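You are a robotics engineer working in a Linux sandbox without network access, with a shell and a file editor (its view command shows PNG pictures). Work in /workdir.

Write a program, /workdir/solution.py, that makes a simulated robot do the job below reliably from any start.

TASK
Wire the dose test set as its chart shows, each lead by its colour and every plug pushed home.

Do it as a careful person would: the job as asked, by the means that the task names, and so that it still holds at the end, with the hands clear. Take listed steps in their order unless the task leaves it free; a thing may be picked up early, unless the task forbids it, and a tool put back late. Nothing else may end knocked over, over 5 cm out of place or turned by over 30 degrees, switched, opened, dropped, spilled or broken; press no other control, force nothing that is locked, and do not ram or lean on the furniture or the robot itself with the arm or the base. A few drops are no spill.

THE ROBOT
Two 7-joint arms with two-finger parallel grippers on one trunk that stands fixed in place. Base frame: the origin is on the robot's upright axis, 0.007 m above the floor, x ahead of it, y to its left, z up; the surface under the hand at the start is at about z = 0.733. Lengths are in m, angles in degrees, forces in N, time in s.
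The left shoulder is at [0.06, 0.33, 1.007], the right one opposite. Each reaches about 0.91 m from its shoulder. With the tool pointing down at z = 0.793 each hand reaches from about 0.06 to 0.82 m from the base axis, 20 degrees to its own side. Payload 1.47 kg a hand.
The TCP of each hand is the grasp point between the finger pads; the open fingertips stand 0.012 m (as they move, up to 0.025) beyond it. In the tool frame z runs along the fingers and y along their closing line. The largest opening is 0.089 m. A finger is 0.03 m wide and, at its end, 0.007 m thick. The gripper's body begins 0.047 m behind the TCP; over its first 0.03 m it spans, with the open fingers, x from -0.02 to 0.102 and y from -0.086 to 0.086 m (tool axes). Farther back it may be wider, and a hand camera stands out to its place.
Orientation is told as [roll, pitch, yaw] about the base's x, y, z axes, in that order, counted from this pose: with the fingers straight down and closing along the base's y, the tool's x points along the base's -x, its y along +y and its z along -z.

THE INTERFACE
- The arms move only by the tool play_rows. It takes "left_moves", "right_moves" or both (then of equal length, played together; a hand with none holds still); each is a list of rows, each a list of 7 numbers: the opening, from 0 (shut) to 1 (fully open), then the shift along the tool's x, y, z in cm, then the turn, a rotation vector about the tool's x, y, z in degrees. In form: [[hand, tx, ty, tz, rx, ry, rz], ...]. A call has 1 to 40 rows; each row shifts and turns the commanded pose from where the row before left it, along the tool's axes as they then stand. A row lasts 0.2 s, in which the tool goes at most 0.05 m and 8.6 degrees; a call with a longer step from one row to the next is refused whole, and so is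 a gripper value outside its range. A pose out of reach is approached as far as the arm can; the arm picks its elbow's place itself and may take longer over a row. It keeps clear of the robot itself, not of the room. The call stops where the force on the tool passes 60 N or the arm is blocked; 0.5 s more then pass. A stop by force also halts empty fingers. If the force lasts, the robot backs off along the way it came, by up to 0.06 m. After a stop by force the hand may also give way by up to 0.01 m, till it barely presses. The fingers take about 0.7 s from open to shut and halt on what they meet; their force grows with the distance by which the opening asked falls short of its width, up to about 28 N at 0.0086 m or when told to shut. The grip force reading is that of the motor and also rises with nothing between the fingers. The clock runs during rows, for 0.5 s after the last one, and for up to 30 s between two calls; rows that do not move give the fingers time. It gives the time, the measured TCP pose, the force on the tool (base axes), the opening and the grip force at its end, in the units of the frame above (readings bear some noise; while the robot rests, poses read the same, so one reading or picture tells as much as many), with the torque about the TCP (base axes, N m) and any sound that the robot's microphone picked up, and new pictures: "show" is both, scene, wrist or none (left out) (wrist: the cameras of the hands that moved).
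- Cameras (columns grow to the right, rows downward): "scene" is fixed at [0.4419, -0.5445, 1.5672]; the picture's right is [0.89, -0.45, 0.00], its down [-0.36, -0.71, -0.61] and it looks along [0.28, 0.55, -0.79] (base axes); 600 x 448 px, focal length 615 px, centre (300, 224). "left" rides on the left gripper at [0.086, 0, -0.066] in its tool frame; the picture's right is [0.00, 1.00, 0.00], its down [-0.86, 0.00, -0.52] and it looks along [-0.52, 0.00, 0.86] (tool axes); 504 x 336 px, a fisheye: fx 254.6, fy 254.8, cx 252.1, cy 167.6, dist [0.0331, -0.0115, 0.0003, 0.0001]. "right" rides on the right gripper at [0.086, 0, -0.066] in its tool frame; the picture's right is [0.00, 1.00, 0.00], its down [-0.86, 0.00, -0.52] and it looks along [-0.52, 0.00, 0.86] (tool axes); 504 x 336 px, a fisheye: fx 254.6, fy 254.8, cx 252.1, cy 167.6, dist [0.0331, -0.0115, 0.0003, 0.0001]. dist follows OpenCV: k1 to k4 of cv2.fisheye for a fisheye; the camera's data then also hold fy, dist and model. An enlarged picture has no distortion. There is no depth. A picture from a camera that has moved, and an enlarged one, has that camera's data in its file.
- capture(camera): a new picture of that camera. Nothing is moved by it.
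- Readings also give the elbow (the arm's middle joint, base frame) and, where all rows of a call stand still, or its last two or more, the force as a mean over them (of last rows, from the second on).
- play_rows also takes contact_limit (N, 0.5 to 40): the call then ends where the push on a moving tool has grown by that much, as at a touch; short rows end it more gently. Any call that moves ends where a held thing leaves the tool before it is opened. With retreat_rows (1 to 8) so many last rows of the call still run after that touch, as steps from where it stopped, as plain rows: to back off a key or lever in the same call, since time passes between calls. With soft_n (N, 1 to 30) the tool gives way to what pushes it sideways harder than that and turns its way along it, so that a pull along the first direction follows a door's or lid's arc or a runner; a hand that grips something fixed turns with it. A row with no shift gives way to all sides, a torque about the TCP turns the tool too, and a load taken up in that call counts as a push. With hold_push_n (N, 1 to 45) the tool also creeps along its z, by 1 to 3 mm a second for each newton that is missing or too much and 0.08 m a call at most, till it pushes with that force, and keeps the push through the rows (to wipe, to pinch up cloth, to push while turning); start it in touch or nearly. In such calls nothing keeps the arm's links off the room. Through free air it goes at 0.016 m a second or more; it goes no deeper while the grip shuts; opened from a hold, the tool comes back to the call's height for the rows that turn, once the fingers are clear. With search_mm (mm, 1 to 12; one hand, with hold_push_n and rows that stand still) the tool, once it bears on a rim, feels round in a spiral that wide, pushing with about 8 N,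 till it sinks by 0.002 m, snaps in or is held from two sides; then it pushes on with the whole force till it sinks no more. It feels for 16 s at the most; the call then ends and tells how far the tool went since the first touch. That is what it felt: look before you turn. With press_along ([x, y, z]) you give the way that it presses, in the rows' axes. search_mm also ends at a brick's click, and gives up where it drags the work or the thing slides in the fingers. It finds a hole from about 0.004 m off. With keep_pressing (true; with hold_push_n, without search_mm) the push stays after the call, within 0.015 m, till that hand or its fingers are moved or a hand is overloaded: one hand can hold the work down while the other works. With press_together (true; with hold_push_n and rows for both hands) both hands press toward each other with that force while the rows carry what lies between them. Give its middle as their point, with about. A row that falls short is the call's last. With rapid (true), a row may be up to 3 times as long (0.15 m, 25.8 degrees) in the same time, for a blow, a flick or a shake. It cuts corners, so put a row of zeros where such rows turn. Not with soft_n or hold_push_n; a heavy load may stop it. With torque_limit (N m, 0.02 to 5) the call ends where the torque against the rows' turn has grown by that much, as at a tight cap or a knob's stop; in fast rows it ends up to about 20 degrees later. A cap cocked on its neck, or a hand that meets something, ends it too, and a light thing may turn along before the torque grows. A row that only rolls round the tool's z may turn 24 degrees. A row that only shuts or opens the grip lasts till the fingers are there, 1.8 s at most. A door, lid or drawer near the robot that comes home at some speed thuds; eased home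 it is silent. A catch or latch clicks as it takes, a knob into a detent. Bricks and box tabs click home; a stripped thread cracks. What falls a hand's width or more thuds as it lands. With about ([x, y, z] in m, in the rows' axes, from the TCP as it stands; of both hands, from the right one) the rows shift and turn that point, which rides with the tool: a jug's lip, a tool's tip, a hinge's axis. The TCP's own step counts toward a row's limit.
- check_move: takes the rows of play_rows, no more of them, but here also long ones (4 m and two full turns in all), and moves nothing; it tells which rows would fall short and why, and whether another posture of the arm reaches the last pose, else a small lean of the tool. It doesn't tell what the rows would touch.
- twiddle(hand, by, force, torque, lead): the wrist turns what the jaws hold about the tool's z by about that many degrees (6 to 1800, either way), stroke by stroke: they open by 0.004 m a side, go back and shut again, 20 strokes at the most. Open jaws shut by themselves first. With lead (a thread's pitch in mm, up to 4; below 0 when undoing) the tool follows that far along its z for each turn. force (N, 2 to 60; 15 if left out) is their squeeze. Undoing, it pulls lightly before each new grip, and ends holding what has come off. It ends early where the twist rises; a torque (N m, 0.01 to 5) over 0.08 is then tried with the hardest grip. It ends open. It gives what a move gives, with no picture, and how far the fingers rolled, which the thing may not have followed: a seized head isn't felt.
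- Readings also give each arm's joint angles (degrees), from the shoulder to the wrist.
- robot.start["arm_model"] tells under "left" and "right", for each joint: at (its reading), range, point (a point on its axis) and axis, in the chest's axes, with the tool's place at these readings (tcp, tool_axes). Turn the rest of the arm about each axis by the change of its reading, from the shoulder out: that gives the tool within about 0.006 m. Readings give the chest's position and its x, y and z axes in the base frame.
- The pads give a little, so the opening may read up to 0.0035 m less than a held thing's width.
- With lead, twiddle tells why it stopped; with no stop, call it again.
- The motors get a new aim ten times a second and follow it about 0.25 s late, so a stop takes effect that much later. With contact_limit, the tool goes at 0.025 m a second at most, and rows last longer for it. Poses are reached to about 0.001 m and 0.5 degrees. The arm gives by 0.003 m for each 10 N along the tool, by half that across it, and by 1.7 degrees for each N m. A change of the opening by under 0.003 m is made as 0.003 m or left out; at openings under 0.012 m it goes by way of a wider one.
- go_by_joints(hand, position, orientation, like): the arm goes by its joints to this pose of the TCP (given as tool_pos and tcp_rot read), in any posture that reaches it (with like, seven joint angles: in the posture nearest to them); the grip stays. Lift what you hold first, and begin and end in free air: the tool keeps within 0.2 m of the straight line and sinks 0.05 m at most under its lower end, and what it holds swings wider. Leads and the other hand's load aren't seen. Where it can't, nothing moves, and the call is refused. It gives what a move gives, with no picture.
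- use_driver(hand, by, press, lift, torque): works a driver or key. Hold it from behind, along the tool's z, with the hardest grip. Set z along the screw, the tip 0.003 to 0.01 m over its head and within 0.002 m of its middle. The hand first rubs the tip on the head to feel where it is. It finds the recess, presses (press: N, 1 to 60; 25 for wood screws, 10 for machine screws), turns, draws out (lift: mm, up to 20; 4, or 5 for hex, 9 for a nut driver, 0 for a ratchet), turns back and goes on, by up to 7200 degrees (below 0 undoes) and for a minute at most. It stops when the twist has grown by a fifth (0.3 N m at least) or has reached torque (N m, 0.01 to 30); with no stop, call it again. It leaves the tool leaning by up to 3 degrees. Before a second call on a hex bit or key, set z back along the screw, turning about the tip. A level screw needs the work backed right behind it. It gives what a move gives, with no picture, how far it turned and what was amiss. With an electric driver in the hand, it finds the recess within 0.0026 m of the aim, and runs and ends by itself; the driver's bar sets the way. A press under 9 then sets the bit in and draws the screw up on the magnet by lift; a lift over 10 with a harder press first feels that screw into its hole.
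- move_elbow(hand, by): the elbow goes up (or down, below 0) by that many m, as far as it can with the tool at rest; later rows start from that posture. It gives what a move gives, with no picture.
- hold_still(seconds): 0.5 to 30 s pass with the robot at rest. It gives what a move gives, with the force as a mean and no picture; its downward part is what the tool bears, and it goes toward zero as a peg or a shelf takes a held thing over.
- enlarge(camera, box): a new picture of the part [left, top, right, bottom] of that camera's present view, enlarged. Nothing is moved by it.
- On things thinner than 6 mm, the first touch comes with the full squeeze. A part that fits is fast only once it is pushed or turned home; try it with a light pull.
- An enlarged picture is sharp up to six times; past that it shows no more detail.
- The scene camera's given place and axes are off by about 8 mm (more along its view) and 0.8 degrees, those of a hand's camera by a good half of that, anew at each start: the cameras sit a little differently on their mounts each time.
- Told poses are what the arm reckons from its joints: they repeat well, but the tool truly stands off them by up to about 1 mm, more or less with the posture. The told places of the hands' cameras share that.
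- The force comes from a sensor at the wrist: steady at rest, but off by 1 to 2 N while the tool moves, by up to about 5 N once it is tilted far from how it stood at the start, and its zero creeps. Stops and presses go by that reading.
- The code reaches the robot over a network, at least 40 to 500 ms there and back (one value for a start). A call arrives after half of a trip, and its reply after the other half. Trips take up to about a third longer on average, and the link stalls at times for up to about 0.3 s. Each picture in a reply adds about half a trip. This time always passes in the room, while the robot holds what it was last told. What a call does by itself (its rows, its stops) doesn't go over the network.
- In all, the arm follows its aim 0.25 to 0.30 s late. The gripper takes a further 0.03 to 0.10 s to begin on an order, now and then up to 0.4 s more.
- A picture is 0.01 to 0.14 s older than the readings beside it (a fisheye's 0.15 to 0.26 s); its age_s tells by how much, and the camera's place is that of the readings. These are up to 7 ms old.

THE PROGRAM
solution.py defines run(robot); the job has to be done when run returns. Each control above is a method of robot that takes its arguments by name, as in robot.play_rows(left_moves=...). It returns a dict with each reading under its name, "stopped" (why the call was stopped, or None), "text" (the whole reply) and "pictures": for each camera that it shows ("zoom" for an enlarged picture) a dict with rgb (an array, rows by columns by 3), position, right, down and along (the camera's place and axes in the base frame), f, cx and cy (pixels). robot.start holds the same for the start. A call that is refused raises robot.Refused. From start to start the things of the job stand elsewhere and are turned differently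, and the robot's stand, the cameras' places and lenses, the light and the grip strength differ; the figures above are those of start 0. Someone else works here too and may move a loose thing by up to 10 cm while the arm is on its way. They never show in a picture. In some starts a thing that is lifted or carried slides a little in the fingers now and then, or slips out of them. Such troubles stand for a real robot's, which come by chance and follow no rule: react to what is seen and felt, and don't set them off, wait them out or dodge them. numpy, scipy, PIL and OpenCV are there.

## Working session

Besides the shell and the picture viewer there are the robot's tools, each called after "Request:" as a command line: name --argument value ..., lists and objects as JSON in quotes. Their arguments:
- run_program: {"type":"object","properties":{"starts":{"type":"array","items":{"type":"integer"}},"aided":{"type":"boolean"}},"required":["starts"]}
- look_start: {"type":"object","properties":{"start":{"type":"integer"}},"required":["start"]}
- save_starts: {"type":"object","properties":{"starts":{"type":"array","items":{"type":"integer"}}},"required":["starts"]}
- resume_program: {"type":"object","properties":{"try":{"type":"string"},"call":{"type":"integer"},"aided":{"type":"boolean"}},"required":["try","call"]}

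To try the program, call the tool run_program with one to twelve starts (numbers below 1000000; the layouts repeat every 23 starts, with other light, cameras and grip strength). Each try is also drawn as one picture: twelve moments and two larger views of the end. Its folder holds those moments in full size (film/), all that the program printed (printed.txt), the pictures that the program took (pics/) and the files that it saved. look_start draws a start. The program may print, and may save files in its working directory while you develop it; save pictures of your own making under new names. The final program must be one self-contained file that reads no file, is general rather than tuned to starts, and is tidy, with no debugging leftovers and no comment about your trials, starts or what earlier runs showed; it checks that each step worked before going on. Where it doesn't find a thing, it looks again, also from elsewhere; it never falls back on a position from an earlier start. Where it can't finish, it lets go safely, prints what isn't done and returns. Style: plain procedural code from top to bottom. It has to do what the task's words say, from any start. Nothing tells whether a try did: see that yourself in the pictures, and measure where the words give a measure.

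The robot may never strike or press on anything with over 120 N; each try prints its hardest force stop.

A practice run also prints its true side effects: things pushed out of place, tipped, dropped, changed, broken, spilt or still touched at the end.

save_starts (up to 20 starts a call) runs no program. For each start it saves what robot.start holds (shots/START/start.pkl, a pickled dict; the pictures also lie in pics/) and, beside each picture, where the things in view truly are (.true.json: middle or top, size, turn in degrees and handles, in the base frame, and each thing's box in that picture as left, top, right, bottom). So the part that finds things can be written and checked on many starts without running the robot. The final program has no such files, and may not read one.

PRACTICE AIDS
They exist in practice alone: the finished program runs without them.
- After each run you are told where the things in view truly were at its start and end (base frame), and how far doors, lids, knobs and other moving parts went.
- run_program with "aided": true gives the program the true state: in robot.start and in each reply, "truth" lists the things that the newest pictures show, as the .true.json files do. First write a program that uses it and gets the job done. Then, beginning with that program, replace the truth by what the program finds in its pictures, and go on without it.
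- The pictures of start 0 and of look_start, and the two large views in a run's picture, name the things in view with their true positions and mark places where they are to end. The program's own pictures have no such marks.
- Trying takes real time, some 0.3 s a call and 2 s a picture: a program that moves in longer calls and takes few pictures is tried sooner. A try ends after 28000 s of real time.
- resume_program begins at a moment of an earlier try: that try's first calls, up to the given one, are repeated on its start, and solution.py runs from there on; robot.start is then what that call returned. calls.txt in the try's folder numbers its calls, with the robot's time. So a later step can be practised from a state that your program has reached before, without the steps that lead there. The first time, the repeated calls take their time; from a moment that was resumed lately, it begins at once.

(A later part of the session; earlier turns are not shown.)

Request:
run_program --starts '[61,62,63,64,66,67,68,46,47,49,51,52]' --aided true

```text
start 61: the program ran to its end; ended at 942 s after 450 calls; force stops 4, the hardest at 95 N; side effects: none; picture: runs/019_start61/film.png
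truly, at the start (base frame, m): blue test lead middle [0.552, -0.09, 0.754]; blue plug middle [0.54, 0.119, 0.759], turned -29.0 degrees; blue plug middle [0.555, -0.31, 0.759], turned -165.0 degrees; red test lead middle [0.474, -0.121, 0.754]; red plug middle [0.456, 0.094, 0.759], turned 3.0 degrees; red plug middle [0.525, -0.326, 0.759], turned -159.0 degrees; white test lead middle [0.446, -0.113, 0.754]; white plug middle [0.437, 0.096, 0.758], turned 3.0 degrees; white plug middle [0.468, -0.317, 0.758], turned -178.0 degrees; yellow test lead middle [0.421, -0.112, 0.756]; yellow plug middle [0.385, 0.066, 0.759], turned 51.0 degrees; yellow plug middle [0.397, -0.31, 0.759], turned -146.0 degrees; dose test set middle [0.526, -0.118, 0.792], turned -88.0 degrees
truly, at the end (base frame, m): blue test lead middle [0.507, -0.035, 0.775]; blue plug middle [0.587, 0.127, 0.793], turned -88.0 degrees; blue plug middle [0.596, -0.134, 0.793], turned -88.0 degrees; red test lead middle [0.503, -0.211, 0.771]; red plug middle [0.583, -0.06, 0.793], turned -87.0 degrees; red plug middle [0.593, -0.358, 0.793], turned -90.0 degrees; white test lead middle [0.482, -0.093, 0.77]; white plug middle [0.58, 0.027, 0.793], turned -88.0 degrees; white plug middle [0.587, -0.172, 0.793], turned -88.0 degrees; yellow test lead middle [0.507, -0.183, 0.779]; yellow plug middle [0.586, -0.097, 0.793], turned -89.0 degrees; yellow plug middle [0.592, -0.26, 0.793], turned -13.0 degrees; dose test set middle [0.526, -0.118, 0.792], turned -88.0 degrees
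All eight plugs are home.

start 62: the program ran to its end; ended at 845 s after 438 calls; force stops 0; side effects: none; picture: runs/019_start62/film.png
truly, at the start (base frame, m): blue test lead middle [0.635, 0.161, 0.741]; blue plug middle [0.645, 0.367, 0.746], turned -44.0 degrees; blue plug middle [0.644, -0.066, 0.746], turned 178.0 degrees; red test lead middle [0.58, 0.154, 0.743]; red plug middle [0.569, 0.329, 0.746], turned 46.0 degrees; red plug middle [0.606, -0.017, 0.746], turned -130.0 degrees; white test lead middle [0.526, 0.163, 0.742]; white plug middle [0.535, 0.377, 0.745], turned -1.0 degrees; white plug middle [0.518, -0.02, 0.746], turned 178.0 degrees; yellow test lead middle [0.496, 0.157, 0.741]; yellow plug middle [0.489, 0.378, 0.746], turned 2.0 degrees; yellow plug middle [0.504, -0.063, 0.746], turned -178.0 degrees
truly, at the end (base frame, m): blue test lead middle [0.603, 0.247, 0.759]; blue plug middle [0.685, 0.407, 0.78], turned -88.0 degrees; blue plug middle [0.694, 0.145, 0.78], turned -88.0 degrees; red test lead middle [0.607, 0.065, 0.76]; red plug middle [0.681, 0.221, 0.78], turned -89.0 degrees; red plug middle [0.691, -0.079, 0.78], turned -89.0 degrees; white test lead middle [0.588, 0.193, 0.759]; white plug middle [0.678, 0.307, 0.78], turned -87.0 degrees; white plug middle [0.684, 0.107, 0.78], turned -86.0 degrees; yellow test lead middle [0.577, 0.083, 0.76]; yellow plug middle [0.685, 0.183, 0.78], turned -88.0 degrees; yellow plug middle [0.69, 0.02, 0.78], turned -88.0 degrees; dose test set middle [0.624, 0.162, 0.779], turned -88.0 degrees
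All eight plugs are home.

start 63: the program ran to its end; ended at 1146 s after 583 calls; force stops 0; side effects: none; picture: runs/019_start63/film.png
truly, at the start (base frame, m): blue test lead middle [0.466, -0.096, 0.758]; blue plug middle [0.547, 0.093, 0.759], turned -38.0 degrees; blue plug middle [0.534, -0.241, 0.759], turned -119.0 degrees; red test lead middle [0.479, -0.065, 0.755]; red plug middle [0.486, 0.143, 0.759], turned 0.0 degrees; red plug middle [0.495, -0.265, 0.759], turned -175.0 degrees; white test lead middle [0.427, -0.082, 0.755]; white plug middle [0.444, 0.114, 0.758], turned -14.0 degrees; white plug middle [0.451, -0.266, 0.758], turned -175.0 degrees; yellow test lead middle [0.386, -0.062, 0.754]; yellow plug middle [0.411, 0.1, 0.759], turned 3.0 degrees; yellow plug middle [0.406, -0.22, 0.759], turned -157.0 degrees; dose test set middle [0.523, -0.06, 0.79], turned -89.0 degrees
truly, at the end (base frame, m): blue test lead middle [0.502, 0.013, 0.774]; blue plug middle [0.583, 0.168, 0.791], turned -89.0 degrees; blue plug middle [0.588, -0.077, 0.791], turned -89.0 degrees; red test lead middle [0.51, -0.124, 0.77]; red plug middle [0.577, -0.007, 0.791], turned -89.0 degrees; red plug middle [0.582, -0.285, 0.791], turned -91.0 degrees; white test lead middle [0.478, -0.044, 0.769]; white plug middle [0.574, 0.075, 0.791], turned -88.0 degrees; white plug middle [0.578, -0.112, 0.79], turned -88.0 degrees; yellow test lead middle [0.476, -0.103, 0.785]; yellow plug middle [0.58, -0.042, 0.791], turned 91.0 degrees; yellow plug middle [0.582, -0.194, 0.791], turned -91.0 degrees; dose test set middle [0.523, -0.06, 0.79], turned -89.0 degrees
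All eight plugs are home.

start 64: the program ran to its end; ended at 1584 s after 781 calls; force stops 0; side effects: none; picture: runs/019_start64/film.png
truly, at the start (base frame, m): blue test lead middle [0.623, -0.005, 0.753]; blue plug middle [0.686, 0.181, 0.757], turned -19.0 degrees; blue plug middle [0.593, -0.179, 0.757], turned 120.0 degrees; red test lead middle [0.593, -0.002, 0.755]; red plug middle [0.641, 0.209, 0.757], turned -1.0 degrees; red plug middle [0.545, -0.213, 0.757], turned 171.0 degrees; white test lead middle [0.548, 0.037, 0.752]; white plug middle [0.614, 0.241, 0.756], turned -33.0 degrees; white plug middle [0.504, -0.177, 0.756], turned 172.0 degrees; yellow test lead middle [0.471, 0.054, 0.753]; yellow plug middle [0.532, 0.243, 0.757], turned -20.0 degrees; yellow plug middle [0.452, -0.144, 0.757], turned -155.0 degrees; dose test set middle [0.616, -0.003, 0.791], turned -99.0 degrees
truly, at the end (base frame, m): blue test lead middle [0.577, 0.091, 0.77]; blue plug middle [0.672, 0.235, 0.792], turned -87.0 degrees; blue plug middle [0.681, -0.028, 0.792], turned -88.0 degrees; red test lead middle [0.589, -0.106, 0.768]; red plug middle [0.668, 0.047, 0.791], turned -87.0 degrees; red plug middle [0.678, -0.253, 0.791], turned -89.0 degrees; white test lead middle [0.574, 0.035, 0.767]; white plug middle [0.663, 0.136, 0.791], turned -93.0 degrees; white plug middle [0.671, -0.067, 0.791], turned -87.0 degrees; yellow test lead middle [0.567, -0.079, 0.772]; yellow plug middle [0.671, 0.01, 0.792], turned -88.0 degrees; yellow plug middle [0.677, -0.154, 0.791], turned -88.0 degrees; dose test set middle [0.61, -0.011, 0.791], turned -88.0 degrees
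All eight plugs are home.

start 66: the program ran to its end; ended at 923 s after 467 calls; force stops 0; side effects: none; picture: runs/019_start66/film.png
truly, at the start (base frame, m): blue test lead middle [0.605, -0.001, 0.757]; blue plug middle [0.643, 0.199, 0.762], turned -40.0 degrees; blue plug middle [0.646, -0.198, 0.762], turned -178.0 degrees; red test lead middle [0.572, 0.004, 0.757]; red plug middle [0.571, 0.198, 0.762], turned -15.0 degrees; red plug middle [0.582, -0.178, 0.762], turned 162.0 degrees; white test lead middle [0.515, -0.023, 0.757]; white plug middle [0.507, 0.176, 0.761], turned 18.0 degrees; white plug middle [0.55, -0.208, 0.761], turned -164.0 degrees; yellow test lead middle [0.463, 0.002, 0.758]; yellow plug middle [0.478, 0.203, 0.762], turned -3.0 degrees; yellow plug middle [0.492, -0.168, 0.762], turned 154.0 degrees; dose test set middle [0.613, -0.009, 0.795], turned -88.0 degrees
truly, at the end (base frame, m): blue test lead middle [0.595, 0.074, 0.781]; blue plug middle [0.672, 0.232, 0.796], turned -87.0 degrees; blue plug middle [0.682, -0.025, 0.796], turned -88.0 degrees; red test lead middle [0.608, -0.077, 0.774]; red plug middle [0.669, 0.048, 0.795], turned -87.0 degrees; red plug middle [0.68, -0.245, 0.796], turned -90.0 degrees; white test lead middle [0.568, 0.014, 0.773]; white plug middle [0.665, 0.134, 0.795], turned -88.0 degrees; white plug middle [0.673, -0.063, 0.795], turned -88.0 degrees; yellow test lead middle [0.564, -0.074, 0.78]; yellow plug middle [0.672, 0.012, 0.796], turned -88.0 degrees; yellow plug middle [0.679, -0.149, 0.796], turned -128.0 degrees; dose test set middle [0.613, -0.009, 0.795], turned -88.0 degrees
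All eight plugs are home.

start 67: the program ran to its end; ended at 980 s after 458 calls; force stops 0; side effects: none; picture: runs/019_start67/film.png
truly, at the start (base frame, m): blue test lead middle [0.653, 0.063, 0.743]; blue plug middle [0.668, 0.284, 0.747], turned -4.0 degrees; blue plug middle [0.639, -0.158, 0.747], turned 176.0 degrees; red test lead middle [0.598, 0.05, 0.743]; red plug middle [0.618, 0.253, 0.747], turned 12.0 degrees; red plug middle [0.616, -0.149, 0.747], turned -174.0 degrees; white test lead middle [0.579, 0.082, 0.745]; white plug middle [0.557, 0.263, 0.746], turned 24.0 degrees; white plug middle [0.555, -0.104, 0.746], turned -165.0 degrees; yellow test lead middle [0.513, 0.077, 0.743]; yellow plug middle [0.532, 0.286, 0.747], turned -3.0 degrees; yellow plug middle [0.512, -0.124, 0.747], turned -148.0 degrees; dose test set middle [0.642, 0.064, 0.78], turned -94.0 degrees
truly, at the end (base frame, m): blue test lead middle [0.637, 0.143, 0.759]; blue plug middle [0.725, 0.295, 0.781], turned -93.0 degrees; blue plug middle [0.708, 0.041, 0.781], turned -94.0 degrees; red test lead middle [0.631, -0.005, 0.761]; red plug middle [0.703, 0.114, 0.781], turned -92.0 degrees; red plug middle [0.684, -0.175, 0.78], turned 84.0 degrees; white test lead middle [0.601, 0.093, 0.758]; white plug middle [0.708, 0.2, 0.78], turned -94.0 degrees; white plug middle [0.695, 0.005, 0.78], turned -94.0 degrees; yellow test lead middle [0.587, -0.009, 0.76]; yellow plug middle [0.703, 0.078, 0.781], turned -94.0 degrees; yellow plug middle [0.692, -0.08, 0.781], turned -93.0 degrees; dose test set middle [0.642, 0.064, 0.78], turned -94.0 degrees
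All eight plugs are home.

start 68: the program ran to its end; ended at 1136 s after 510 calls; force stops 3, the hardest at 98 N; side effects: none; picture: runs/019_start68/film.png
truly, at the start (base frame, m): blue test lead middle [0.538, -0.15, 0.748]; blue plug middle [0.581, 0.068, 0.75], turned -15.0 degrees; blue plug middle [0.569, -0.353, 0.75], turned -142.0 degrees; red test lead middle [0.516, -0.134, 0.746]; red plug middle [0.507, 0.059, 0.75], turned -24.0 degrees; red plug middle [0.501, -0.331, 0.75], turned -178.0 degrees; white test lead middle [0.438, -0.129, 0.746]; white plug middle [0.454, 0.08, 0.749], turned -19.0 degrees; white plug middle [0.474, -0.323, 0.749], turned 166.0 degrees; yellow test lead middle [0.38, -0.12, 0.744]; yellow plug middle [0.43, 0.085, 0.75], turned -3.0 degrees; yellow plug middle [0.376, -0.327, 0.75], turned -176.0 degrees; dose test set middle [0.544, -0.142, 0.784], turned -94.0 degrees; wiring chart middle [0.841, -0.104, 0.862], turned -98.0 degrees
truly, at the end (base frame, m): blue test lead middle [0.534, -0.056, 0.767]; blue plug middle [0.628, 0.096, 0.785], turned -93.0 degrees; blue plug middle [0.612, -0.165, 0.785], turned -93.0 degrees; red test lead middle [0.528, -0.216, 0.761]; red plug middle [0.606, -0.09, 0.784], turned -92.0 degrees; red plug middle [0.588, -0.387, 0.784], turned -96.0 degrees; white test lead middle [0.502, -0.11, 0.763]; white plug middle [0.612, -0.003, 0.785], turned -93.0 degrees; white plug middle [0.599, -0.202, 0.784], turned -94.0 degrees; yellow test lead middle [0.489, -0.209, 0.763]; yellow plug middle [0.606, -0.127, 0.785], turned -94.0 degrees; yellow plug middle [0.597, -0.289, 0.785], turned -93.0 degrees; dose test set middle [0.544, -0.142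, 0.784], turned -94.0 degrees
All eight plugs are home.

start 46: the program ran to its end; ended at 960 s after 476 calls; force stops 0; side effects: none; picture: runs/019_start46/film.png
truly, at the start (base frame, m): blue test lead middle [0.614, 0.008, 0.744]; blue plug middle [0.589, 0.225, 0.748], turned -21.0 degrees; blue plug middle [0.644, -0.218, 0.748], turned -174.0 degrees; red test lead middle [0.574, 0.005, 0.744]; red plug middle [0.553, 0.223, 0.748], turned 6.0 degrees; red plug middle [0.596, -0.213, 0.748], turned -174.0 degrees; white test lead middle [0.523, 0.009, 0.744]; white plug middle [0.506, 0.221, 0.747], turned -6.0 degrees; white plug middle [0.563, -0.195, 0.747], turned -171.0 degrees; yellow test lead middle [0.483, 0.0, 0.745]; yellow plug middle [0.441, 0.203, 0.748], turned -5.0 degrees; yellow plug middle [0.525, -0.206, 0.748], turned -143.0 degrees
truly, at the end (base frame, m): blue test lead middle [0.588, 0.091, 0.763]; blue plug middle [0.655, 0.258, 0.783], turned -84.0 degrees; blue plug middle [0.68, -0.003, 0.783], turned -84.0 degrees; red test lead middle [0.607, -0.063, 0.76]; red plug middle [0.663, 0.07, 0.783], turned -83.0 degrees; red plug middle [0.692, -0.228, 0.783], turned -88.0 degrees; white test lead middle [0.584, 0.045, 0.762]; white plug middle [0.654, 0.158, 0.783], turned 97.0 degrees; white plug middle [0.673, -0.041, 0.784], turned -86.0 degrees; yellow test lead middle [0.583, -0.038, 0.765]; yellow plug middle [0.669, 0.034, 0.783], turned -84.0 degrees; yellow plug middle [0.685, -0.13, 0.783], turned 96.0 degrees; dose test set middle [0.609, 0.009, 0.782], turned -84.0 degrees
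All eight plugs are home.

start 47: the program ran to its end; ended at 965 s after 470 calls; force stops 0; side effects: none; picture: runs/019_start47/film.png
truly, at the start (base frame, m): blue test lead middle [0.593, -0.079, 0.75]; blue plug middle [0.635, 0.119, 0.754], turned -58.0 degrees; blue plug middle [0.612, -0.301, 0.754], turned -177.0 degrees; red test lead middle [0.545, -0.071, 0.75]; red plug middle [0.54, 0.146, 0.754], turned 10.0 degrees; red plug middle [0.563, -0.283, 0.754], turned -156.0 degrees; white test lead middle [0.519, -0.068, 0.752]; white plug middle [0.478, 0.116, 0.753], turned 50.0 degrees; white plug middle [0.51, -0.262, 0.753], turned -131.0 degrees; yellow test lead middle [0.466, -0.081, 0.75]; yellow plug middle [0.445, 0.138, 0.754], turned 4.0 degrees; yellow plug middle [0.472, -0.301, 0.754], turned -177.0 degrees; dose test set middle [0.586, -0.074, 0.788], turned -87.0 degrees
truly, at the end (base frame, m): blue test lead middle [0.57, 0.01, 0.767]; blue plug middle [0.641, 0.172, 0.789], turned -86.0 degrees; blue plug middle [0.656, -0.089, 0.789], turned -86.0 degrees; red test lead middle [0.585, -0.146, 0.767]; red plug middle [0.642, -0.015, 0.789], turned -85.0 degrees; red plug middle [0.659, -0.312, 0.789], turned -90.0 degrees; white test lead middle [0.545, -0.052, 0.765]; white plug middle [0.636, 0.073, 0.788], turned -87.0 degrees; white plug middle [0.648, -0.128, 0.789], turned -84.0 degrees; yellow test lead middle [0.548, -0.127, 0.777]; yellow plug middle [0.646, -0.051, 0.789], turned -87.0 degrees; yellow plug middle [0.656, -0.214, 0.789], turned 93.0 degrees; dose test set middle [0.586, -0.074, 0.788], turned -87.0 degrees
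All eight plugs are home.

start 49: the program ran to its end; ended at 1014 s after 541 calls; force stops 0; side effects: none; picture: runs/019_start49/film.png
truly, at the start (base frame, m): blue test lead middle [0.625, -0.091, 0.758]; blue plug middle [0.637, 0.097, 0.762], turned 14.0 degrees; blue plug middle [0.67, -0.258, 0.762], turned -141.0 degrees; red test lead middle [0.577, -0.09, 0.758]; red plug middle [0.589, 0.094, 0.762], turned 24.0 degrees; red plug middle [0.59, -0.267, 0.762], turned -164.0 degrees; white test lead middle [0.541, -0.068, 0.759]; white plug middle [0.543, 0.089, 0.761], turned -65.0 degrees; white plug middle [0.511, -0.263, 0.761], turned 174.0 degrees; yellow test lead middle [0.502, -0.085, 0.758]; yellow plug middle [0.486, 0.12, 0.762], turned 2.0 degrees; yellow plug middle [0.488, -0.296, 0.762], turned 177.0 degrees; dose test set middle [0.608, -0.087, 0.794], turned -90.0 degrees
truly, at the end (base frame, m): blue test lead middle [0.596, -0.01, 0.774]; blue plug middle [0.672, 0.143, 0.795], turned -90.0 degrees; blue plug middle [0.674, -0.105, 0.795], turned -89.0 degrees; red test lead middle [0.605, -0.148, 0.778]; red plug middle [0.663, -0.034, 0.795], turned -88.0 degrees; red plug middle [0.665, -0.316, 0.795], turned -92.0 degrees; white test lead middle [0.575, -0.066, 0.773]; white plug middle [0.663, 0.05, 0.795], turned -92.0 degrees; white plug middle [0.664, -0.141, 0.794], turned -87.0 degrees; yellow test lead middle [0.584, -0.116, 0.779]; yellow plug middle [0.666, -0.069, 0.795], turned -90.0 degrees; yellow plug middle [0.667, -0.223, 0.795], turned 90.0 degrees; dose test set middle [0.608, -0.088, 0.794], turned -90.0 degrees
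All eight plugs are home.

start 51: the program ran to its end; ended at 973 s after 477 calls; force stops 0; side effects: none; picture: runs/019_start51/film.png
truly, at the start (base frame, m): blue test lead middle [0.643, 0.071, 0.75]; blue plug middle [0.697, 0.247, 0.754], turned -61.0 degrees; blue plug middle [0.651, -0.127, 0.754], turned -179.0 degrees; red test lead middle [0.581, 0.083, 0.753]; red plug middle [0.606, 0.27, 0.754], turned 1.0 degrees; red plug middle [0.619, -0.071, 0.754], turned -156.0 degrees; white test lead middle [0.569, 0.059, 0.75]; white plug middle [0.543, 0.247, 0.753], turned 9.0 degrees; white plug middle [0.575, -0.138, 0.753], turned -178.0 degrees; yellow test lead middle [0.557, 0.061, 0.751]; yellow plug middle [0.512, 0.232, 0.754], turned 32.0 degrees; yellow plug middle [0.558, -0.129, 0.754], turned 176.0 degrees
truly, at the end (base frame, m): blue test lead middle [0.62, 0.149, 0.769]; blue plug middle [0.702, 0.296, 0.786], turned -88.0 degrees; blue plug middle [0.71, 0.052, 0.786], turned -88.0 degrees; red test lead middle [0.624, -0.029, 0.767]; red plug middle [0.698, 0.122, 0.786], turned -87.0 degrees; red plug middle [0.706, -0.157, 0.786], turned -89.0 degrees; white test lead middle [0.61, 0.077, 0.763]; white plug middle [0.695, 0.204, 0.786], turned -88.0 degrees; white plug middle [0.701, 0.016, 0.786], turned -87.0 degrees; yellow test lead middle [0.641, 0.037, 0.78]; yellow plug middle [0.701, 0.087, 0.787], turned -88.0 degrees; yellow plug middle [0.706, -0.064, 0.786], turned 91.0 degrees; dose test set middle [0.644, 0.068, 0.785], turned -88.0 degrees
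All eight plugs are home.

start 52: the program ran to its end; ended at 1068 s after 551 calls; force stops 0; side effects: none; picture: runs/019_start52/film.png
truly, at the start (base frame, m): blue test lead middle [0.624, 0.144, 0.744]; blue plug middle [0.606, 0.357, 0.749], turned 8.0 degrees; blue plug middle [0.677, -0.055, 0.749], turned -170.0 degrees; red test lead middle [0.584, 0.148, 0.744]; red plug middle [0.559, 0.332, 0.749], turned -35.0 degrees; red plug middle [0.581, -0.047, 0.749], turned 146.0 degrees; white test lead middle [0.526, 0.128, 0.744]; white plug middle [0.515, 0.338, 0.748], turned 4.0 degrees; white plug middle [0.531, -0.081, 0.748], turned 177.0 degrees; yellow test lead middle [0.51, 0.117, 0.744]; yellow plug middle [0.457, 0.305, 0.749], turned 50.0 degrees; yellow plug middle [0.503, -0.098, 0.749], turned -176.0 degrees
truly, at the end (base frame, m): blue test lead middle [0.615, 0.202, 0.765]; blue plug middle [0.663, 0.375, 0.783], turned -85.0 degrees; blue plug middle [0.683, 0.117, 0.783], turned -86.0 degrees; red test lead middle [0.643, 0.059, 0.774]; red plug middle [0.667, 0.19, 0.783], turned -85.0 degrees; red plug middle [0.69, -0.105, 0.783], turned 93.0 degrees; white test lead middle [0.568, 0.153, 0.76]; white plug middle [0.66, 0.277, 0.783], turned -86.0 degrees; white plug middle [0.675, 0.078, 0.783], turned -85.0 degrees; yellow test lead middle [0.616, 0.062, 0.77]; yellow plug middle [0.669, 0.153, 0.783], turned -86.0 degrees; yellow plug middle [0.685, -0.007, 0.783], turned -85.0 degrees; dose test set middle [0.613, 0.13, 0.782], turned -86.0 degrees
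Not done, no plug is home in: electrometer kV
```

```bash
cd /workdir; python3 dev/summ.py runs/019_start* | cut -c1-400
```

```text
  File "/workdir/dev/summ.py", line 24
    elif k=='brace':
    ^^^^
SyntaxError: invalid syntax
```

```bash
cd /workdir && sed -i "s/^    elif k=='brace':/        elif k=='brace':/" dev/summ.py; python3 dev/summ.py runs/019_start* | cut -c1-400
```

```text
== 019_start46  cal(23 16 8 0.22) felt[-1.1 -2.1] DOSE*23 POWER*18 PRINT*28 kV*18 bat*23
[296] prn 0.82 [-144. 222.] 77.0 0.78 left 8 0 4 0 0.99 0 0.62 |dn 1.33 3.5 F |cl 12.1 5.5 |PASS right 12.1 [0.3 3.2 -0.3] None |PASS left 18.0 [0.3 -4.2 -0.9] None |br [-209.8 80.1] 20.0 1.38 F[12.5 -0.2 33.5] [-0. -0.1] |ih 0.88 [0.1 0.3 -0.] -1.16 [3.9 -1.1] |a:-12.5(-0.1,0.2) |8:-8.1 |13:-4.4 |18:-4. |23:-2.3* |24:-2.4 |1:-2.4(0.3,2.2) => True True ion*23 sens*23 real 2069 cpu 70 gaps 0.6 0.4 
== 019_start47  cal(23 16 8 0.15) felt[-0.8 -1.] DOSE*18 POWER*18 PRINT*13
[200] ion 0.85 [-12.1 182.3] 31.5 inf None None |DRAW blue 0.63 left 8 0 4 0 1 0 0.78 [-32.5 -0.] |dn 0.84 2.2 F |SHIFT [-68.5 3.7] 7.2 => False False ion*23
[268] bat 0.87 [-98.9 -188.] -81.5 0.80 right 8 0 4 0 0.99 0 0.68 |dn 0.74 1.6 F |cl 13.7 2.1 |br [-221. -180.8] -20.0 1.53 F[7.7 2.4 25.5] [-2.2 -1.6] |ih 1.14 [0.3 -0.1 0.6] 2.03 [5.4 1.1] |a:-12.2(-0.2,-0.3) |8:-2.7 |13:-1.9 |18:2.5* |19:3.1 |1:3.(0.1,-0.5) => True True |TRACK 12 [5.3 1.3 0.1] 0.58 prn*18 kV*18
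[419] sens 0.86 [-177.1 -213.3] -68.5 0.73 right 8 0 4 0 0.99 0 0.53 |dn 0.94 2.5 F |cl 13.7 5.0 |br [-208.6 -81.7] -20.0 1.68 F[9.2 3.5 30.4] [-0.9 -0.8] |ih 1.16 [-0.2 -0.1 0.1] -0.47 [4.1 0.1] |a:-16.6(1.1,0.7) |8:-2.2 |13:1.* |14:2.2 |1:2.2(-0.,0.3) => True True |TRACK 12 [3.9 0.5 -0.1] 0.53 real 2074 cpu 73 gaps 0.0 0.6 -0.0 0.4 0.4 0.2 0.0 0.8
== 019_start49  cal(24 16 8 0.17) felt[-1.1 -0.9]
[56] DOSE 0.87 [-15. -163.9] -51.5 inf None None |DRAW blue 1.33 right 8 8 2 0 0.95 0 0.73 [-32.5 -0.2] |dn 0.40 2.5 F |SHIFT [-61.3 26.9] 6.7 => False False DOSE*28 POWER*18 PRINT*23 kV*23 bat*28 sens*23
[372] ion 0.86 [-30.8 177.8] 70.0 inf None None |DRAW blue 1.29 left 2 12 4 0 1 0 0.78 [-31.8 0.3] |dn 0.43 1.2 F |SHIFT [-45.5 2.3] 6.7 => False False
[394] prn 0.85 [-133.4 185.4] 31.5 0.68 left 8 0 4 0 0.99 0 0.68 |dn 0.83 1.4 F |cl 17.1 2.7 |br [-201.7 75.5] 20.0 1.67 F[10.3 -2.3 35.4] [0.2 -0.3] |ih 1.02 [4.7 0.1 -4.7] 0.59 [1.5 0.7] |a:-11.9(0.1,0.4) |8:-1.4 |13:-1.1 |18:-0.4 |23:-0.2 |28:-0. |33:0.1 |38:0.5 |44:9.8 |1:9.5(0.6,5.7) => False True |GAP prn True 4.16 [-1.9 6.6] 1.19 finish*18 ion*28 real 2267 cpu 83 gaps 0.6 1.2 0.6 -0.0 0.4 1
== 019_start51  cal(24 16 8 0.11) felt[-1.1 -1.2] DOSE*8 POWER*8 kV*13
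[191] ion 0.86 [-17.9 172.6] 28.5 inf None None |DRAW blue 0.63 left 8 0 4 0 1 0 0.79 [-32.5 0.] |dn 0.78 2.6 F |SHIFT [-57.3 8.7] 6.8 => False False ion*18 bat*8 prn*13
[356] PRINT 0.85 [-138.5 -205.7] -88.5 inf None None |DRAW white 2.21 right 22 8 4 0 0.37 0.36 0.77 [0.8 0.8] |dn 0.22 1.8 F |SHIFT [32.4 -25.8] 17.2 => False False PRINT*23 sens*8 real 2173 cpu 74 gaps 0.6 0.4 0.8 0.4 0.2 0.4 0.2 0.4
== 019_start52  cal(23 16 8 0.23) felt[-0.6 -0.9]
[56] DOSE 0.87 [-25. -179.] -84.5 inf None None |DRAW blue 2.03 right 2 20 2 0 0.93 0 0.82 [-32.2 -1.] |dn -0.21 0.0 F |SHIFT [-54.9 -17.6] 7.8 => False False POWER*13 DOSE*23 PRINT*23
[214] kV 0.86 [-213. 184.9] 133.0 0.90 left 8 0 4 0 0.99 0 0.55 |dn 0.99 2.1 F |cl 13.7 3.1 |br [-210.9 -44.8] 20.0 0.94 F[9.4 -4.6 34.1] [0. -0.1] |ih 1.22 [-0.4 0.3 -0.1] -0.03 [1.6 -0.3] |a:-17.2(0.2,-0.2) |8:-8.5 |13:-4.5 |18:-3.5 |23:-2.8 |28:-1.5 |33:-1.5 |38:-1.4 |44:-1.3 |1:-1.4(0.3,0.4) => False True |GAP kV True 3.59 [-2. 1.4] 1.16
[264] finish kV |dn 0.28 0.0 F |br [-210.9 -44.8] 20.0 0.97 F[9.1 -3. 33.8] [0.1 0.1] |8:0. |13:0.2 |18:0.3 |23:0.8 |28:1.3 |33:1.8 |38:1.7 |44:1.2 |1:0.3(0.9,2.5) => False True |GAP kV True 3.21 [-2.7 1.9] 1.09
[305] finish kV |dn -0.01 -0.1 F |br [-210.9 -44.8] 20.0 1.00 F[9.1 -4. 33.9] [0. -0.3] |8:0.1 |13:0.2 |18:0.4 |23:1.1 |28:1.6 |33:1.8 |38:1.7 |44:1.6 |1:0.7(1.7,1.5) => False True |GAP kV True 3.61 [-2.7 1.9] 1.13
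[351] ion 0.87 [-64.6 217.1] 98.5 1.08 left 8 -4 4 0 0.94 0 0.71 |dn 0.71 2.1 F |cl 14.1 2.5 |br [-206.8 177.1] 29.0 1.37 F[7.6 -2.6 22.8] [0. 0.] |ih 1.01 [-0.5 0.2 -0.4] 0.22 [1.4 0.2] |a:-33.2(-0.4,0.) |8:-10.6 |13:-9.4 |18:-8.3 |23:1.2* |24:1.3 |1:1.3(-0.4,0.5) => True True |GAP kV True 3.77 [-2.6 2.6] 1.13
[401] bat 0.86 [-93.6 -169.9] -75.5 0.84 right 8 0 4 0 0.99 0 0.85 |dn 0.49 3.4 F |cl 13.7 2.8 |br [-219.1 -179.2] -20.0 1.66 F[9.9 5.1 34.7] [-0.2 0.] |ih 1.16 [-3. 0.3 1.2] -0.49 [2.2 0.4] |a:-12.7(-0.,0.1) |8:-8.2 |13:-6.1 |18:-1.6* |19:-1.2 |1:-1.2(0.5,1.1) => True True |GAP kV True 3.39 [-1.3 0.6] 1.15
[451] prn 0.76 [-152.5 216.3] 90.0 0.80 left 8 0 4 0 0.99 0 0.59 |dn 0.89 2.6 F |cl 18.1 2.9 |br [-210.9 78.9] 20.0 0.93 F[7.9 -3.9 27.6] [0.3 -0.1] |ih 1.05 [0.3 0.4 -0.8] 0.7 [1.8 0.3] |a:-12.5(0.3,0.1) |8:-5.3 |13:-3.1 |18:1.3* |19:1.3 |1:1.3(-0.1,0.5) => True True |GAP kV True 3.59 [-1.3 1.3] 1.14
[503] sens 0.86 [-198.4 -214.9] -105.5 0.88 right 8 0 4 0 0.99 0 0.70 |dn 0.39 3.3 F |cl 13.7 3.2 |br [-210.9 -81.] -20.0 1.56 F[9.3 4.4 35.6] [-0.1 0.4] |ih 1.15 [-1. 0.1 0.5] -1.13 [2. 0.4] |a:-17.6(0.2,0.) |8:-5.6 |13:0.1* |14:0. |1:0.2(-0.4,0.5) => True True |GAP kV True 3.78 [-0.6 1.3] 1.14 real 2489 cpu 90 gaps 0.4 0.2 -0.2 3.8 0.4 -0.2 0.0 1.0
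== 019_start61  cal(23 16 8 0.33) felt[-0.1 -1.1] DOSE*13 PRINT*13
[146] kV 0.85 [-201.3 188.7] 135.5 0.92 left 8 0 4 0 0.99 0 0.60 |dn 1.34 3.7 F |cl 13.7 3.1 |br [-220. -45.] 20.0 4.77 F[10.1 -0.6 34.6] [-0.1 -0.2] |ih 1.25 [-0.2 -0.3 0.5] -1.07 [3.9 -0.] |a:-16.4(-0.7,0.1) |8:-1.6 |13:2.5* |14:2.5 |1:2.4(-0.1,0.4) => True True |TRACK 12 [4.6 -0.3 0.5] 1.89 bat*18 POWER*13 ion*28 prn*18 sens*13 real 1960 cpu 65 gaps 0.4 0.4 0.8 0.8 0.6 1.0 0.4 1.6
== 019_start62  cal(23 16 8 0.16) felt[-0.1 -0.5] DOSE*18 POWER*13 kV*13 PRINT*8 ion*13 bat*8
[338] prn 0.88 [-155. 218.] 83.0 0.79 left 8 0 4 0 0.99 0 0.61 |dn 0.45 2.1 F |cl 18.1 3.0 |br [-209.5 80.] 20.0 1.23 F[8. -3.1 25.2] [-0. 0.1] |ih 1.06 [0.2 0.4 -1.4] 0.66 [-0.4 -1.3] |a:-12.8(-0.5,-0.1) |8:-2. |13:2.9* |14:3.1 |1:3.(-0.1,-0.8) => True True |MENDED left [44.4, -37.2, -23.0] sens*8 real 1823 cpu 59 gaps 0.6 -0.0 0.8 0.0 0.4 0.2 0.0 1.2
== 019_start63  cal(23 16 8 0.14) felt[-1.6 -1.2] DOSE*18 POWER*13
[147] PRINT 0.83 [-144.3 -206.3] -81.5 0.75 right 8 0 4 0 0.99 0 0.50 |dn 0.93 2.2 F |cl 16.8 3.7 |br [-202.8 5.1] -20.0 4.48 F[11.5 4.6 36.2] [-0.1 0.] |ih 1.08 [5.8 0.2 -4.6] -0.79 [1.7 -0.] |a:-12.4(-0.,0.2) |8:-2.6 |13:-2.5 |18:-2.6 |23:-2.7 |28:-2.4 |33:-2.3 |38:9.2 |1:9.4(-1.9,9.4) => False True |GAP PRINT True 0.37 [0.6 2.7] 0.42 PRINT*18 kV*13 bat*13
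[344] sens 0.86 [-233.8 -178.2] -78.5 0.71 right 8 0 4 0 0.99 0.00 0.37 |dn 0.63 3.7 F |cl 10.8 3.2 |br [-202.8 -76.4] -20.0 1.09 F[12.3 3.7 33.7] [0.1 -0.3] |ih 0.77 [-0.4 0.5 -3.8] 0.19 [3.4 1.2] |a:-16.(0.1,0.1) |8:-10.9 |13:-10.3 |18:-10.1 |23:2.1 |28:4.6 |33:4.6 |38:4.3 |44:3.9 |1:4.5(-2.7,19.2) => False True |GAP sens True 6.82 [-2. -5.9] 0.72
[396] finish sens |dn -0.35 -0.2 F |br [-202.8 -76.4] -20.0 1.36 F[10.1 4.2 35.] [0. -0.2] |8:-2.6 |13:-2.5 |18:-2.4 |23:4.3* |1:3.9(0.4,3.5) => True True |GAP sens True 2.00 [-0.1 5.9] 0.67 ion*18
[489] prn 0.79 [-142.1 179.8] 77.0 0.77 left 8 0 4 0 0.99 0 0.59 |dn 0.73 2.1 F |cl 16.8 3.3 |br [-202.8 74.4] 20.0 1.96 F[10.6 -3.9 35.9] [-0.3 -0.2] |ih 0.97 [3.9 0.1 -4.1] -1.82 [2.2 1.3] |a:-12.(0.5,-0.1) |8:-1. |13:-0.3 |18:0.4 |23:0.5 |28:0.6 |33:1.5 |38:10.3 |1:10.3(-0.,-0.) => False True |GAP sens True 1.79 [1.3 9.4] 0.68 finish*8 real 2499 cpu 77 gaps 0.8 0.4 0.0 0.2 -0.2 -0.2 0.0 1.2
== 019_start64  cal(23 16 8 0.12) felt[-1.1 -0.7]
[56] DOSE 0.86 [-60.2 -170.6] -141.5 inf None None |DRAW blue 1.34 left 8 -4 4 0 0.94 0 0.99 [0.5 -0.1] |dn 0.15 2.1 F |SHIFT [-20.8 33.4] 14.1 |HOOKED [-87.6 -141.8 187.3] [0.3 -0.1 0.4] => False False DOSE*28 POWER*23
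[173] PRINT 0.86 [-155.5 -191.4] -90.0 1.05 right 8 4 4 0 0.93 0.01 0.62 |dn 0.91 3.7 F |cl 18.5 3.5 |br [-214.1 5.5] -20.0 1.29 F[8.3 2.9 35.7] [-0. 0.] |ih 1.08 [0.3 0.5 -1.] -0.43 [1.8 0.] |a:-12.9(-0.,0.1) |8:-6.3 |13:-6.1 |18:-6. |23:-6.1 |28:-5.9 |33:-5.5 |38:-4.2 |44:-3.1 |1:-3.5(5.4,0.5) => False True |TRACK 12 [0.8 4.6 1.3] 0.31 |GAP PRINT True 5.8 [0. 2.] 1.17 finish*23 kV*23 bat*23 prn*
[412] ion 0.85 [-31.4 186.5] 50.0 inf None None |DRAW blue 2.19 left 8 0 4 0 0.82 0.37 0.79 [-53.5 7.8] |dn 0.33 1.8 F |SHIFT [-49.6 -7.7] 3.3 |DRAWSTOP stopped in row 2 (left hand): the force on the tool changed => False False |TRACK 12 [-4.1 0.3 0.7] 0.32
[434] ion 0.84 [-22.4 174.4] 30.0 inf None None |DRAW blue 2.28 left 2 -4 4 0 0.98 0.21 0.8 [-59.9 8.] |dn 1.29 3.9 F |SHIFT [-58.7 4.4] 4.8 |DRAWSTOP stopped in row 2 (left hand): the force on the tool changed => False False
[456] ion 0.84 [-25.9 178.2] 30.0 inf None None |DRAW blue 2.26 left 2 -4 4 0 0.98 0.23 0.79 [-55.9 5.5] |dn 1.59 3.2 F |SHIFT [-55.2 4.7] 4.8 |DRAWSTOP stopped in row 2 (left hand): the force on the tool changed => False False |TRACK 12 [-4.7 1.6 0.5] 0.36
[478] ion 0.86 [-25.9 176.5] 28.5 inf None None |DRAW blue 1.71 left 8 0 4 0 0.82 0.00 0.76 [-49.5 4.7] |dn 0.33 2.2 F |SHIFT [-55.2 6.4] 3.7 |DRAWSTOP stopped in row 2 (left hand): the force on the tool changed => False False |TRACK 12 [-4.3 2. 0.6] 0.19
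[501] sens 0.85 [-213.6 -165.4] -54.5 0.71 right 8 0 4 0 0.99 0.00 0.55 |dn 1.13 3.4 F |cl 14.4 3.0 |br [-180.8 -82.2] -20.0 1.02 F[9. 3.7 32.5] [0.1 0.2] |ih 1.08 [-0. 0.1 0.1] -0.13 [2.6 -0.1] |a:-17.4(0.4,-0.) |8:-7.7 |13:-5.1 |18:-4.1 |23:0.2* |24:0.1 |1:0.2(0.2,0.4) |HOOKED [-185.8 -43.9 140.] [3.4 -2. -2.1] => True True
[559] ion 0.86 [-25.1 173.8] 25.5 inf None None |DRAW blue 1.72 left 8 0 4 0 0.82 0.07 0.75 [-48.9 4.6] |dn 0.53 1.9 F |SHIFT [-55.9 9.1] 3.3 |DRAWSTOP stopped in row 2 (left hand): the force on the tool changed => False False |TRACK 12 [-5.8 2.1 0.2] 0.18
[583] ion 0.86 [-22.4 175.2] 27.0 inf None None |DRAW blue 2.43 left 8 -4 4 0 0.64 0.07 0.70 [-68.3 11.4] |dn 1.55 3.7 F |SHIFT [-58.7 7.7] 4.8 |DRAWSTOP stopped in row 2 (left hand): the force on the tool changed => False False |TRACK 12 [-5. 0.3 0.6] 0.35
[603] back [19.5 -10.5 0.] |br [-201.6 0.] 0.0 0.18 |SLID_BACK [-9.3 2.9 19.1] [17.3 -8.2] |TRACK 12 [-0.7 4.5 1.3] 0.29
[628] ion 0.86 [-26.7 180.6] 28.5 inf None None |DRAW blue 1.75 left 8 0 4 0 0.82 0.05 0.75 [-49.2 4.3] |dn 0.33 1.3 F |SHIFT [-54.3 6.5] 3.7 => False False |NOTRACK 0 |SEARCHED (array([664. , 12. , 749.3]), np.float64(-1.0)) |TRACK 9 [-13.2 -4.4 2.1] 0.38
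[654] back [37.5 -23.3 0.] |br [-201.6 0.] 0.0 -0.31 |SLID_BACK [-12.5 8.9 21.2] [31.9 -20.4]
[679] ion 0.85 [-26.5 174.4] 23.0 inf None None |DRAW blue 2.30 left 8 0 4 0 0.82 0.16 0.69 [-72.9 12.3] |dn 2.23 4.2 F |SHIFT [-54.5 12.6] 3.7 |DRAWSTOP stopped in row 2 (left hand): the force on the tool changed => False False |TRACK 10 [-7.5 -1.9 1.5] 0.24
[703] ion 0.84 [-35.2 200.2] 38.5 1.12 left 8 -7 4 0 0.86 0 0.71 |DRAW blue 0.82 left 8 -4 4 0 0.98 0.01 0.71 [-32.5 0.1] |dn 0.14 1.1 F |SHIFT [-45.8 11.8] 7.8 => False False
[726] ion 0.84 [-82.1 214.2] 43.0 0.71 left 8 0 4 0 0.99 0 0.68 |dn 0.53 2.8 F |cl 14.8 0.3 |br [-209.9 179.8] 20.0 1.45 F[8.6 -4. 29.9] [0.1 0.2] |ih 0.90 [-0.5 0.3 0.5] 0.00 [1.2 0.1] |a:-34.3(0.,-0.6) |8:-12.6 |13:-10.8 |18:-9.5 |23:-7.9 |28:0.5 |33:16.9* |1:17.(1.4,-0.1) => True True |TRACK 8 [10.7 1.5 -1.7] 0.15 real 2998 cpu 109 gaps 0.0 0.6 0.2 0.2 0.2 1.2 1.2 -0.8
== 019_start66  cal(23 16 8 0.18) felt[-0.8 -1.4]
[56] DOSE 0.87 [-47.5 -181.6] -90.0 2.09 right 2 7 2 4 0.54 0 0.77 |dn -0.66 0.1 F |cl 14.0 0.2 |br [-210. 42.6] -20.0 1.77 F[11.5 3.9 36.3] [0.1 0.1] |ih 0.97 [-0.9 -0.3 -1.3] -0.15 [0.3 0.5] |a:-33.3(0.3,-0.5) |8:-13.6 |13:-10.8 |18:-10.7 |23:-10.1 |28:-10.1 |33:-9.7 |38:-3.6 |44:1.1* |45:1.5 |1:1.5(-0.5,-0.5) |HOOKED [-17.3 -24. 195.2] [-0.2 -0.8 -0.2] => True True POWER*23 PRINT*18 kV*23 ion*3
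== 019_start67  cal(23 16 8 0.10) felt[-0.9 -1.] DOSE*28 POWER*23 PRINT*18 ion*23 bat*23 prn*18 kV*18 sens*23 real 2065 cpu 60 gaps -0.2 0.8 0.4 0.8 0.6 0.2 0.6 1.4
== 019_start68  cal(23 16 8 0.17) felt[-0.8 -0.9] DOSE*18 POWER*13 PRINT*18 ion*23 bat*8 sens*18
[346] kV 0.86 [-199.5 213.7] 91.5 2.32 left 14 -7 2 0 0.65 0.58 0.60 |dn 6.61 1.1  => False False
[366] kV 0.86 [-199.5 213.4] 93.0 2.38 left 14 -7 4 0 0.62 0.91 0.61 |dn 6.37 1.4  => False False
[386] kV 0.85 [-199. 212.7] 94.5 2.29 left 14 -7 4 0 0.62 0.81 0.61 |DRAW yellow 0.76 left 8 0 4 0 1 0.16 0.65 [-32.5 0.] |dn 2.19 2.6  |SHIFT [44.1 -35.1] 7.4 => False False kV*18 prn*18 real 2195 cpu 64 gaps 0.2 0.8 -0.2 0.2 0.6 1.6 0.2 0.2
```

```bash
cd /workdir && ls src dev runs | head -120 && wc -l src/*.py
```

```text
dev:
ba0.py
base.py
blocked.py
blue.py
both.py
cal0_left.npy
cal0_right.npy
cal1.pkl
cal1.py
cal2.py
cal3.py
cal_sets.pkl
calls.py
collect.py
colstat.py
compl.py
debug_tail.py
ed.py
exp_head.py
ik.py
inhand0.py
inhand1.py
lib.py
lib_old.py
limits.py
m1.py
m2.py
mk.sh
mkres.py
mont.py
mountvar.py
obj.py
setmove.py
shape.py
show.py
show_survey.py
src_008
src_009
src_010
src_011
src_018
summ.py
t_cal.py
t_cal2.py
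t_find.py
t_gap.py
t_ih.py
t_ih2.py
t_map.py
t_map2.py
t_pass.py
t_plan.py
tips0.py
top.py
why.py
x1.py
x2.py

runs:
003_start0
004_start0
005_start0
006_start0
007_start0
007_start1
007_start10
007_start11
007_start2
007_start3
007_start4
007_start5
007_start6
007_start7
007_start8
007_start9
008_start0
008_start1
008_start2
008_start3
009_start0
009_start1
009_start2
009_start3
009_start4
009_start5
009_start6
009_start7
010_start0
010_start10
010_start11
010_start13
010_start19
010_start2
010_start4
010_start7
011_start0
012_start0
013_start0
014_start0
015_start0
016_start0
017_start0
018_start10
018_start11
018_start13
018_start31
018_start32
018_start35
018_start37
018_start7
019_start46
019_start47
019_start49
019_start51
019_start52
019_start61
019_start62
019_start63
019_start64
  175 src/00_head.py
  158 src/10_move.py
   62 src/20_find.py
  226 src/30_cal.py
   96 src/40_map.py
  301 src/50_grasp.py
   85 src/55_held.py
  222 src/60_plug.py
  166 src/90_main.py
 1491 total
```

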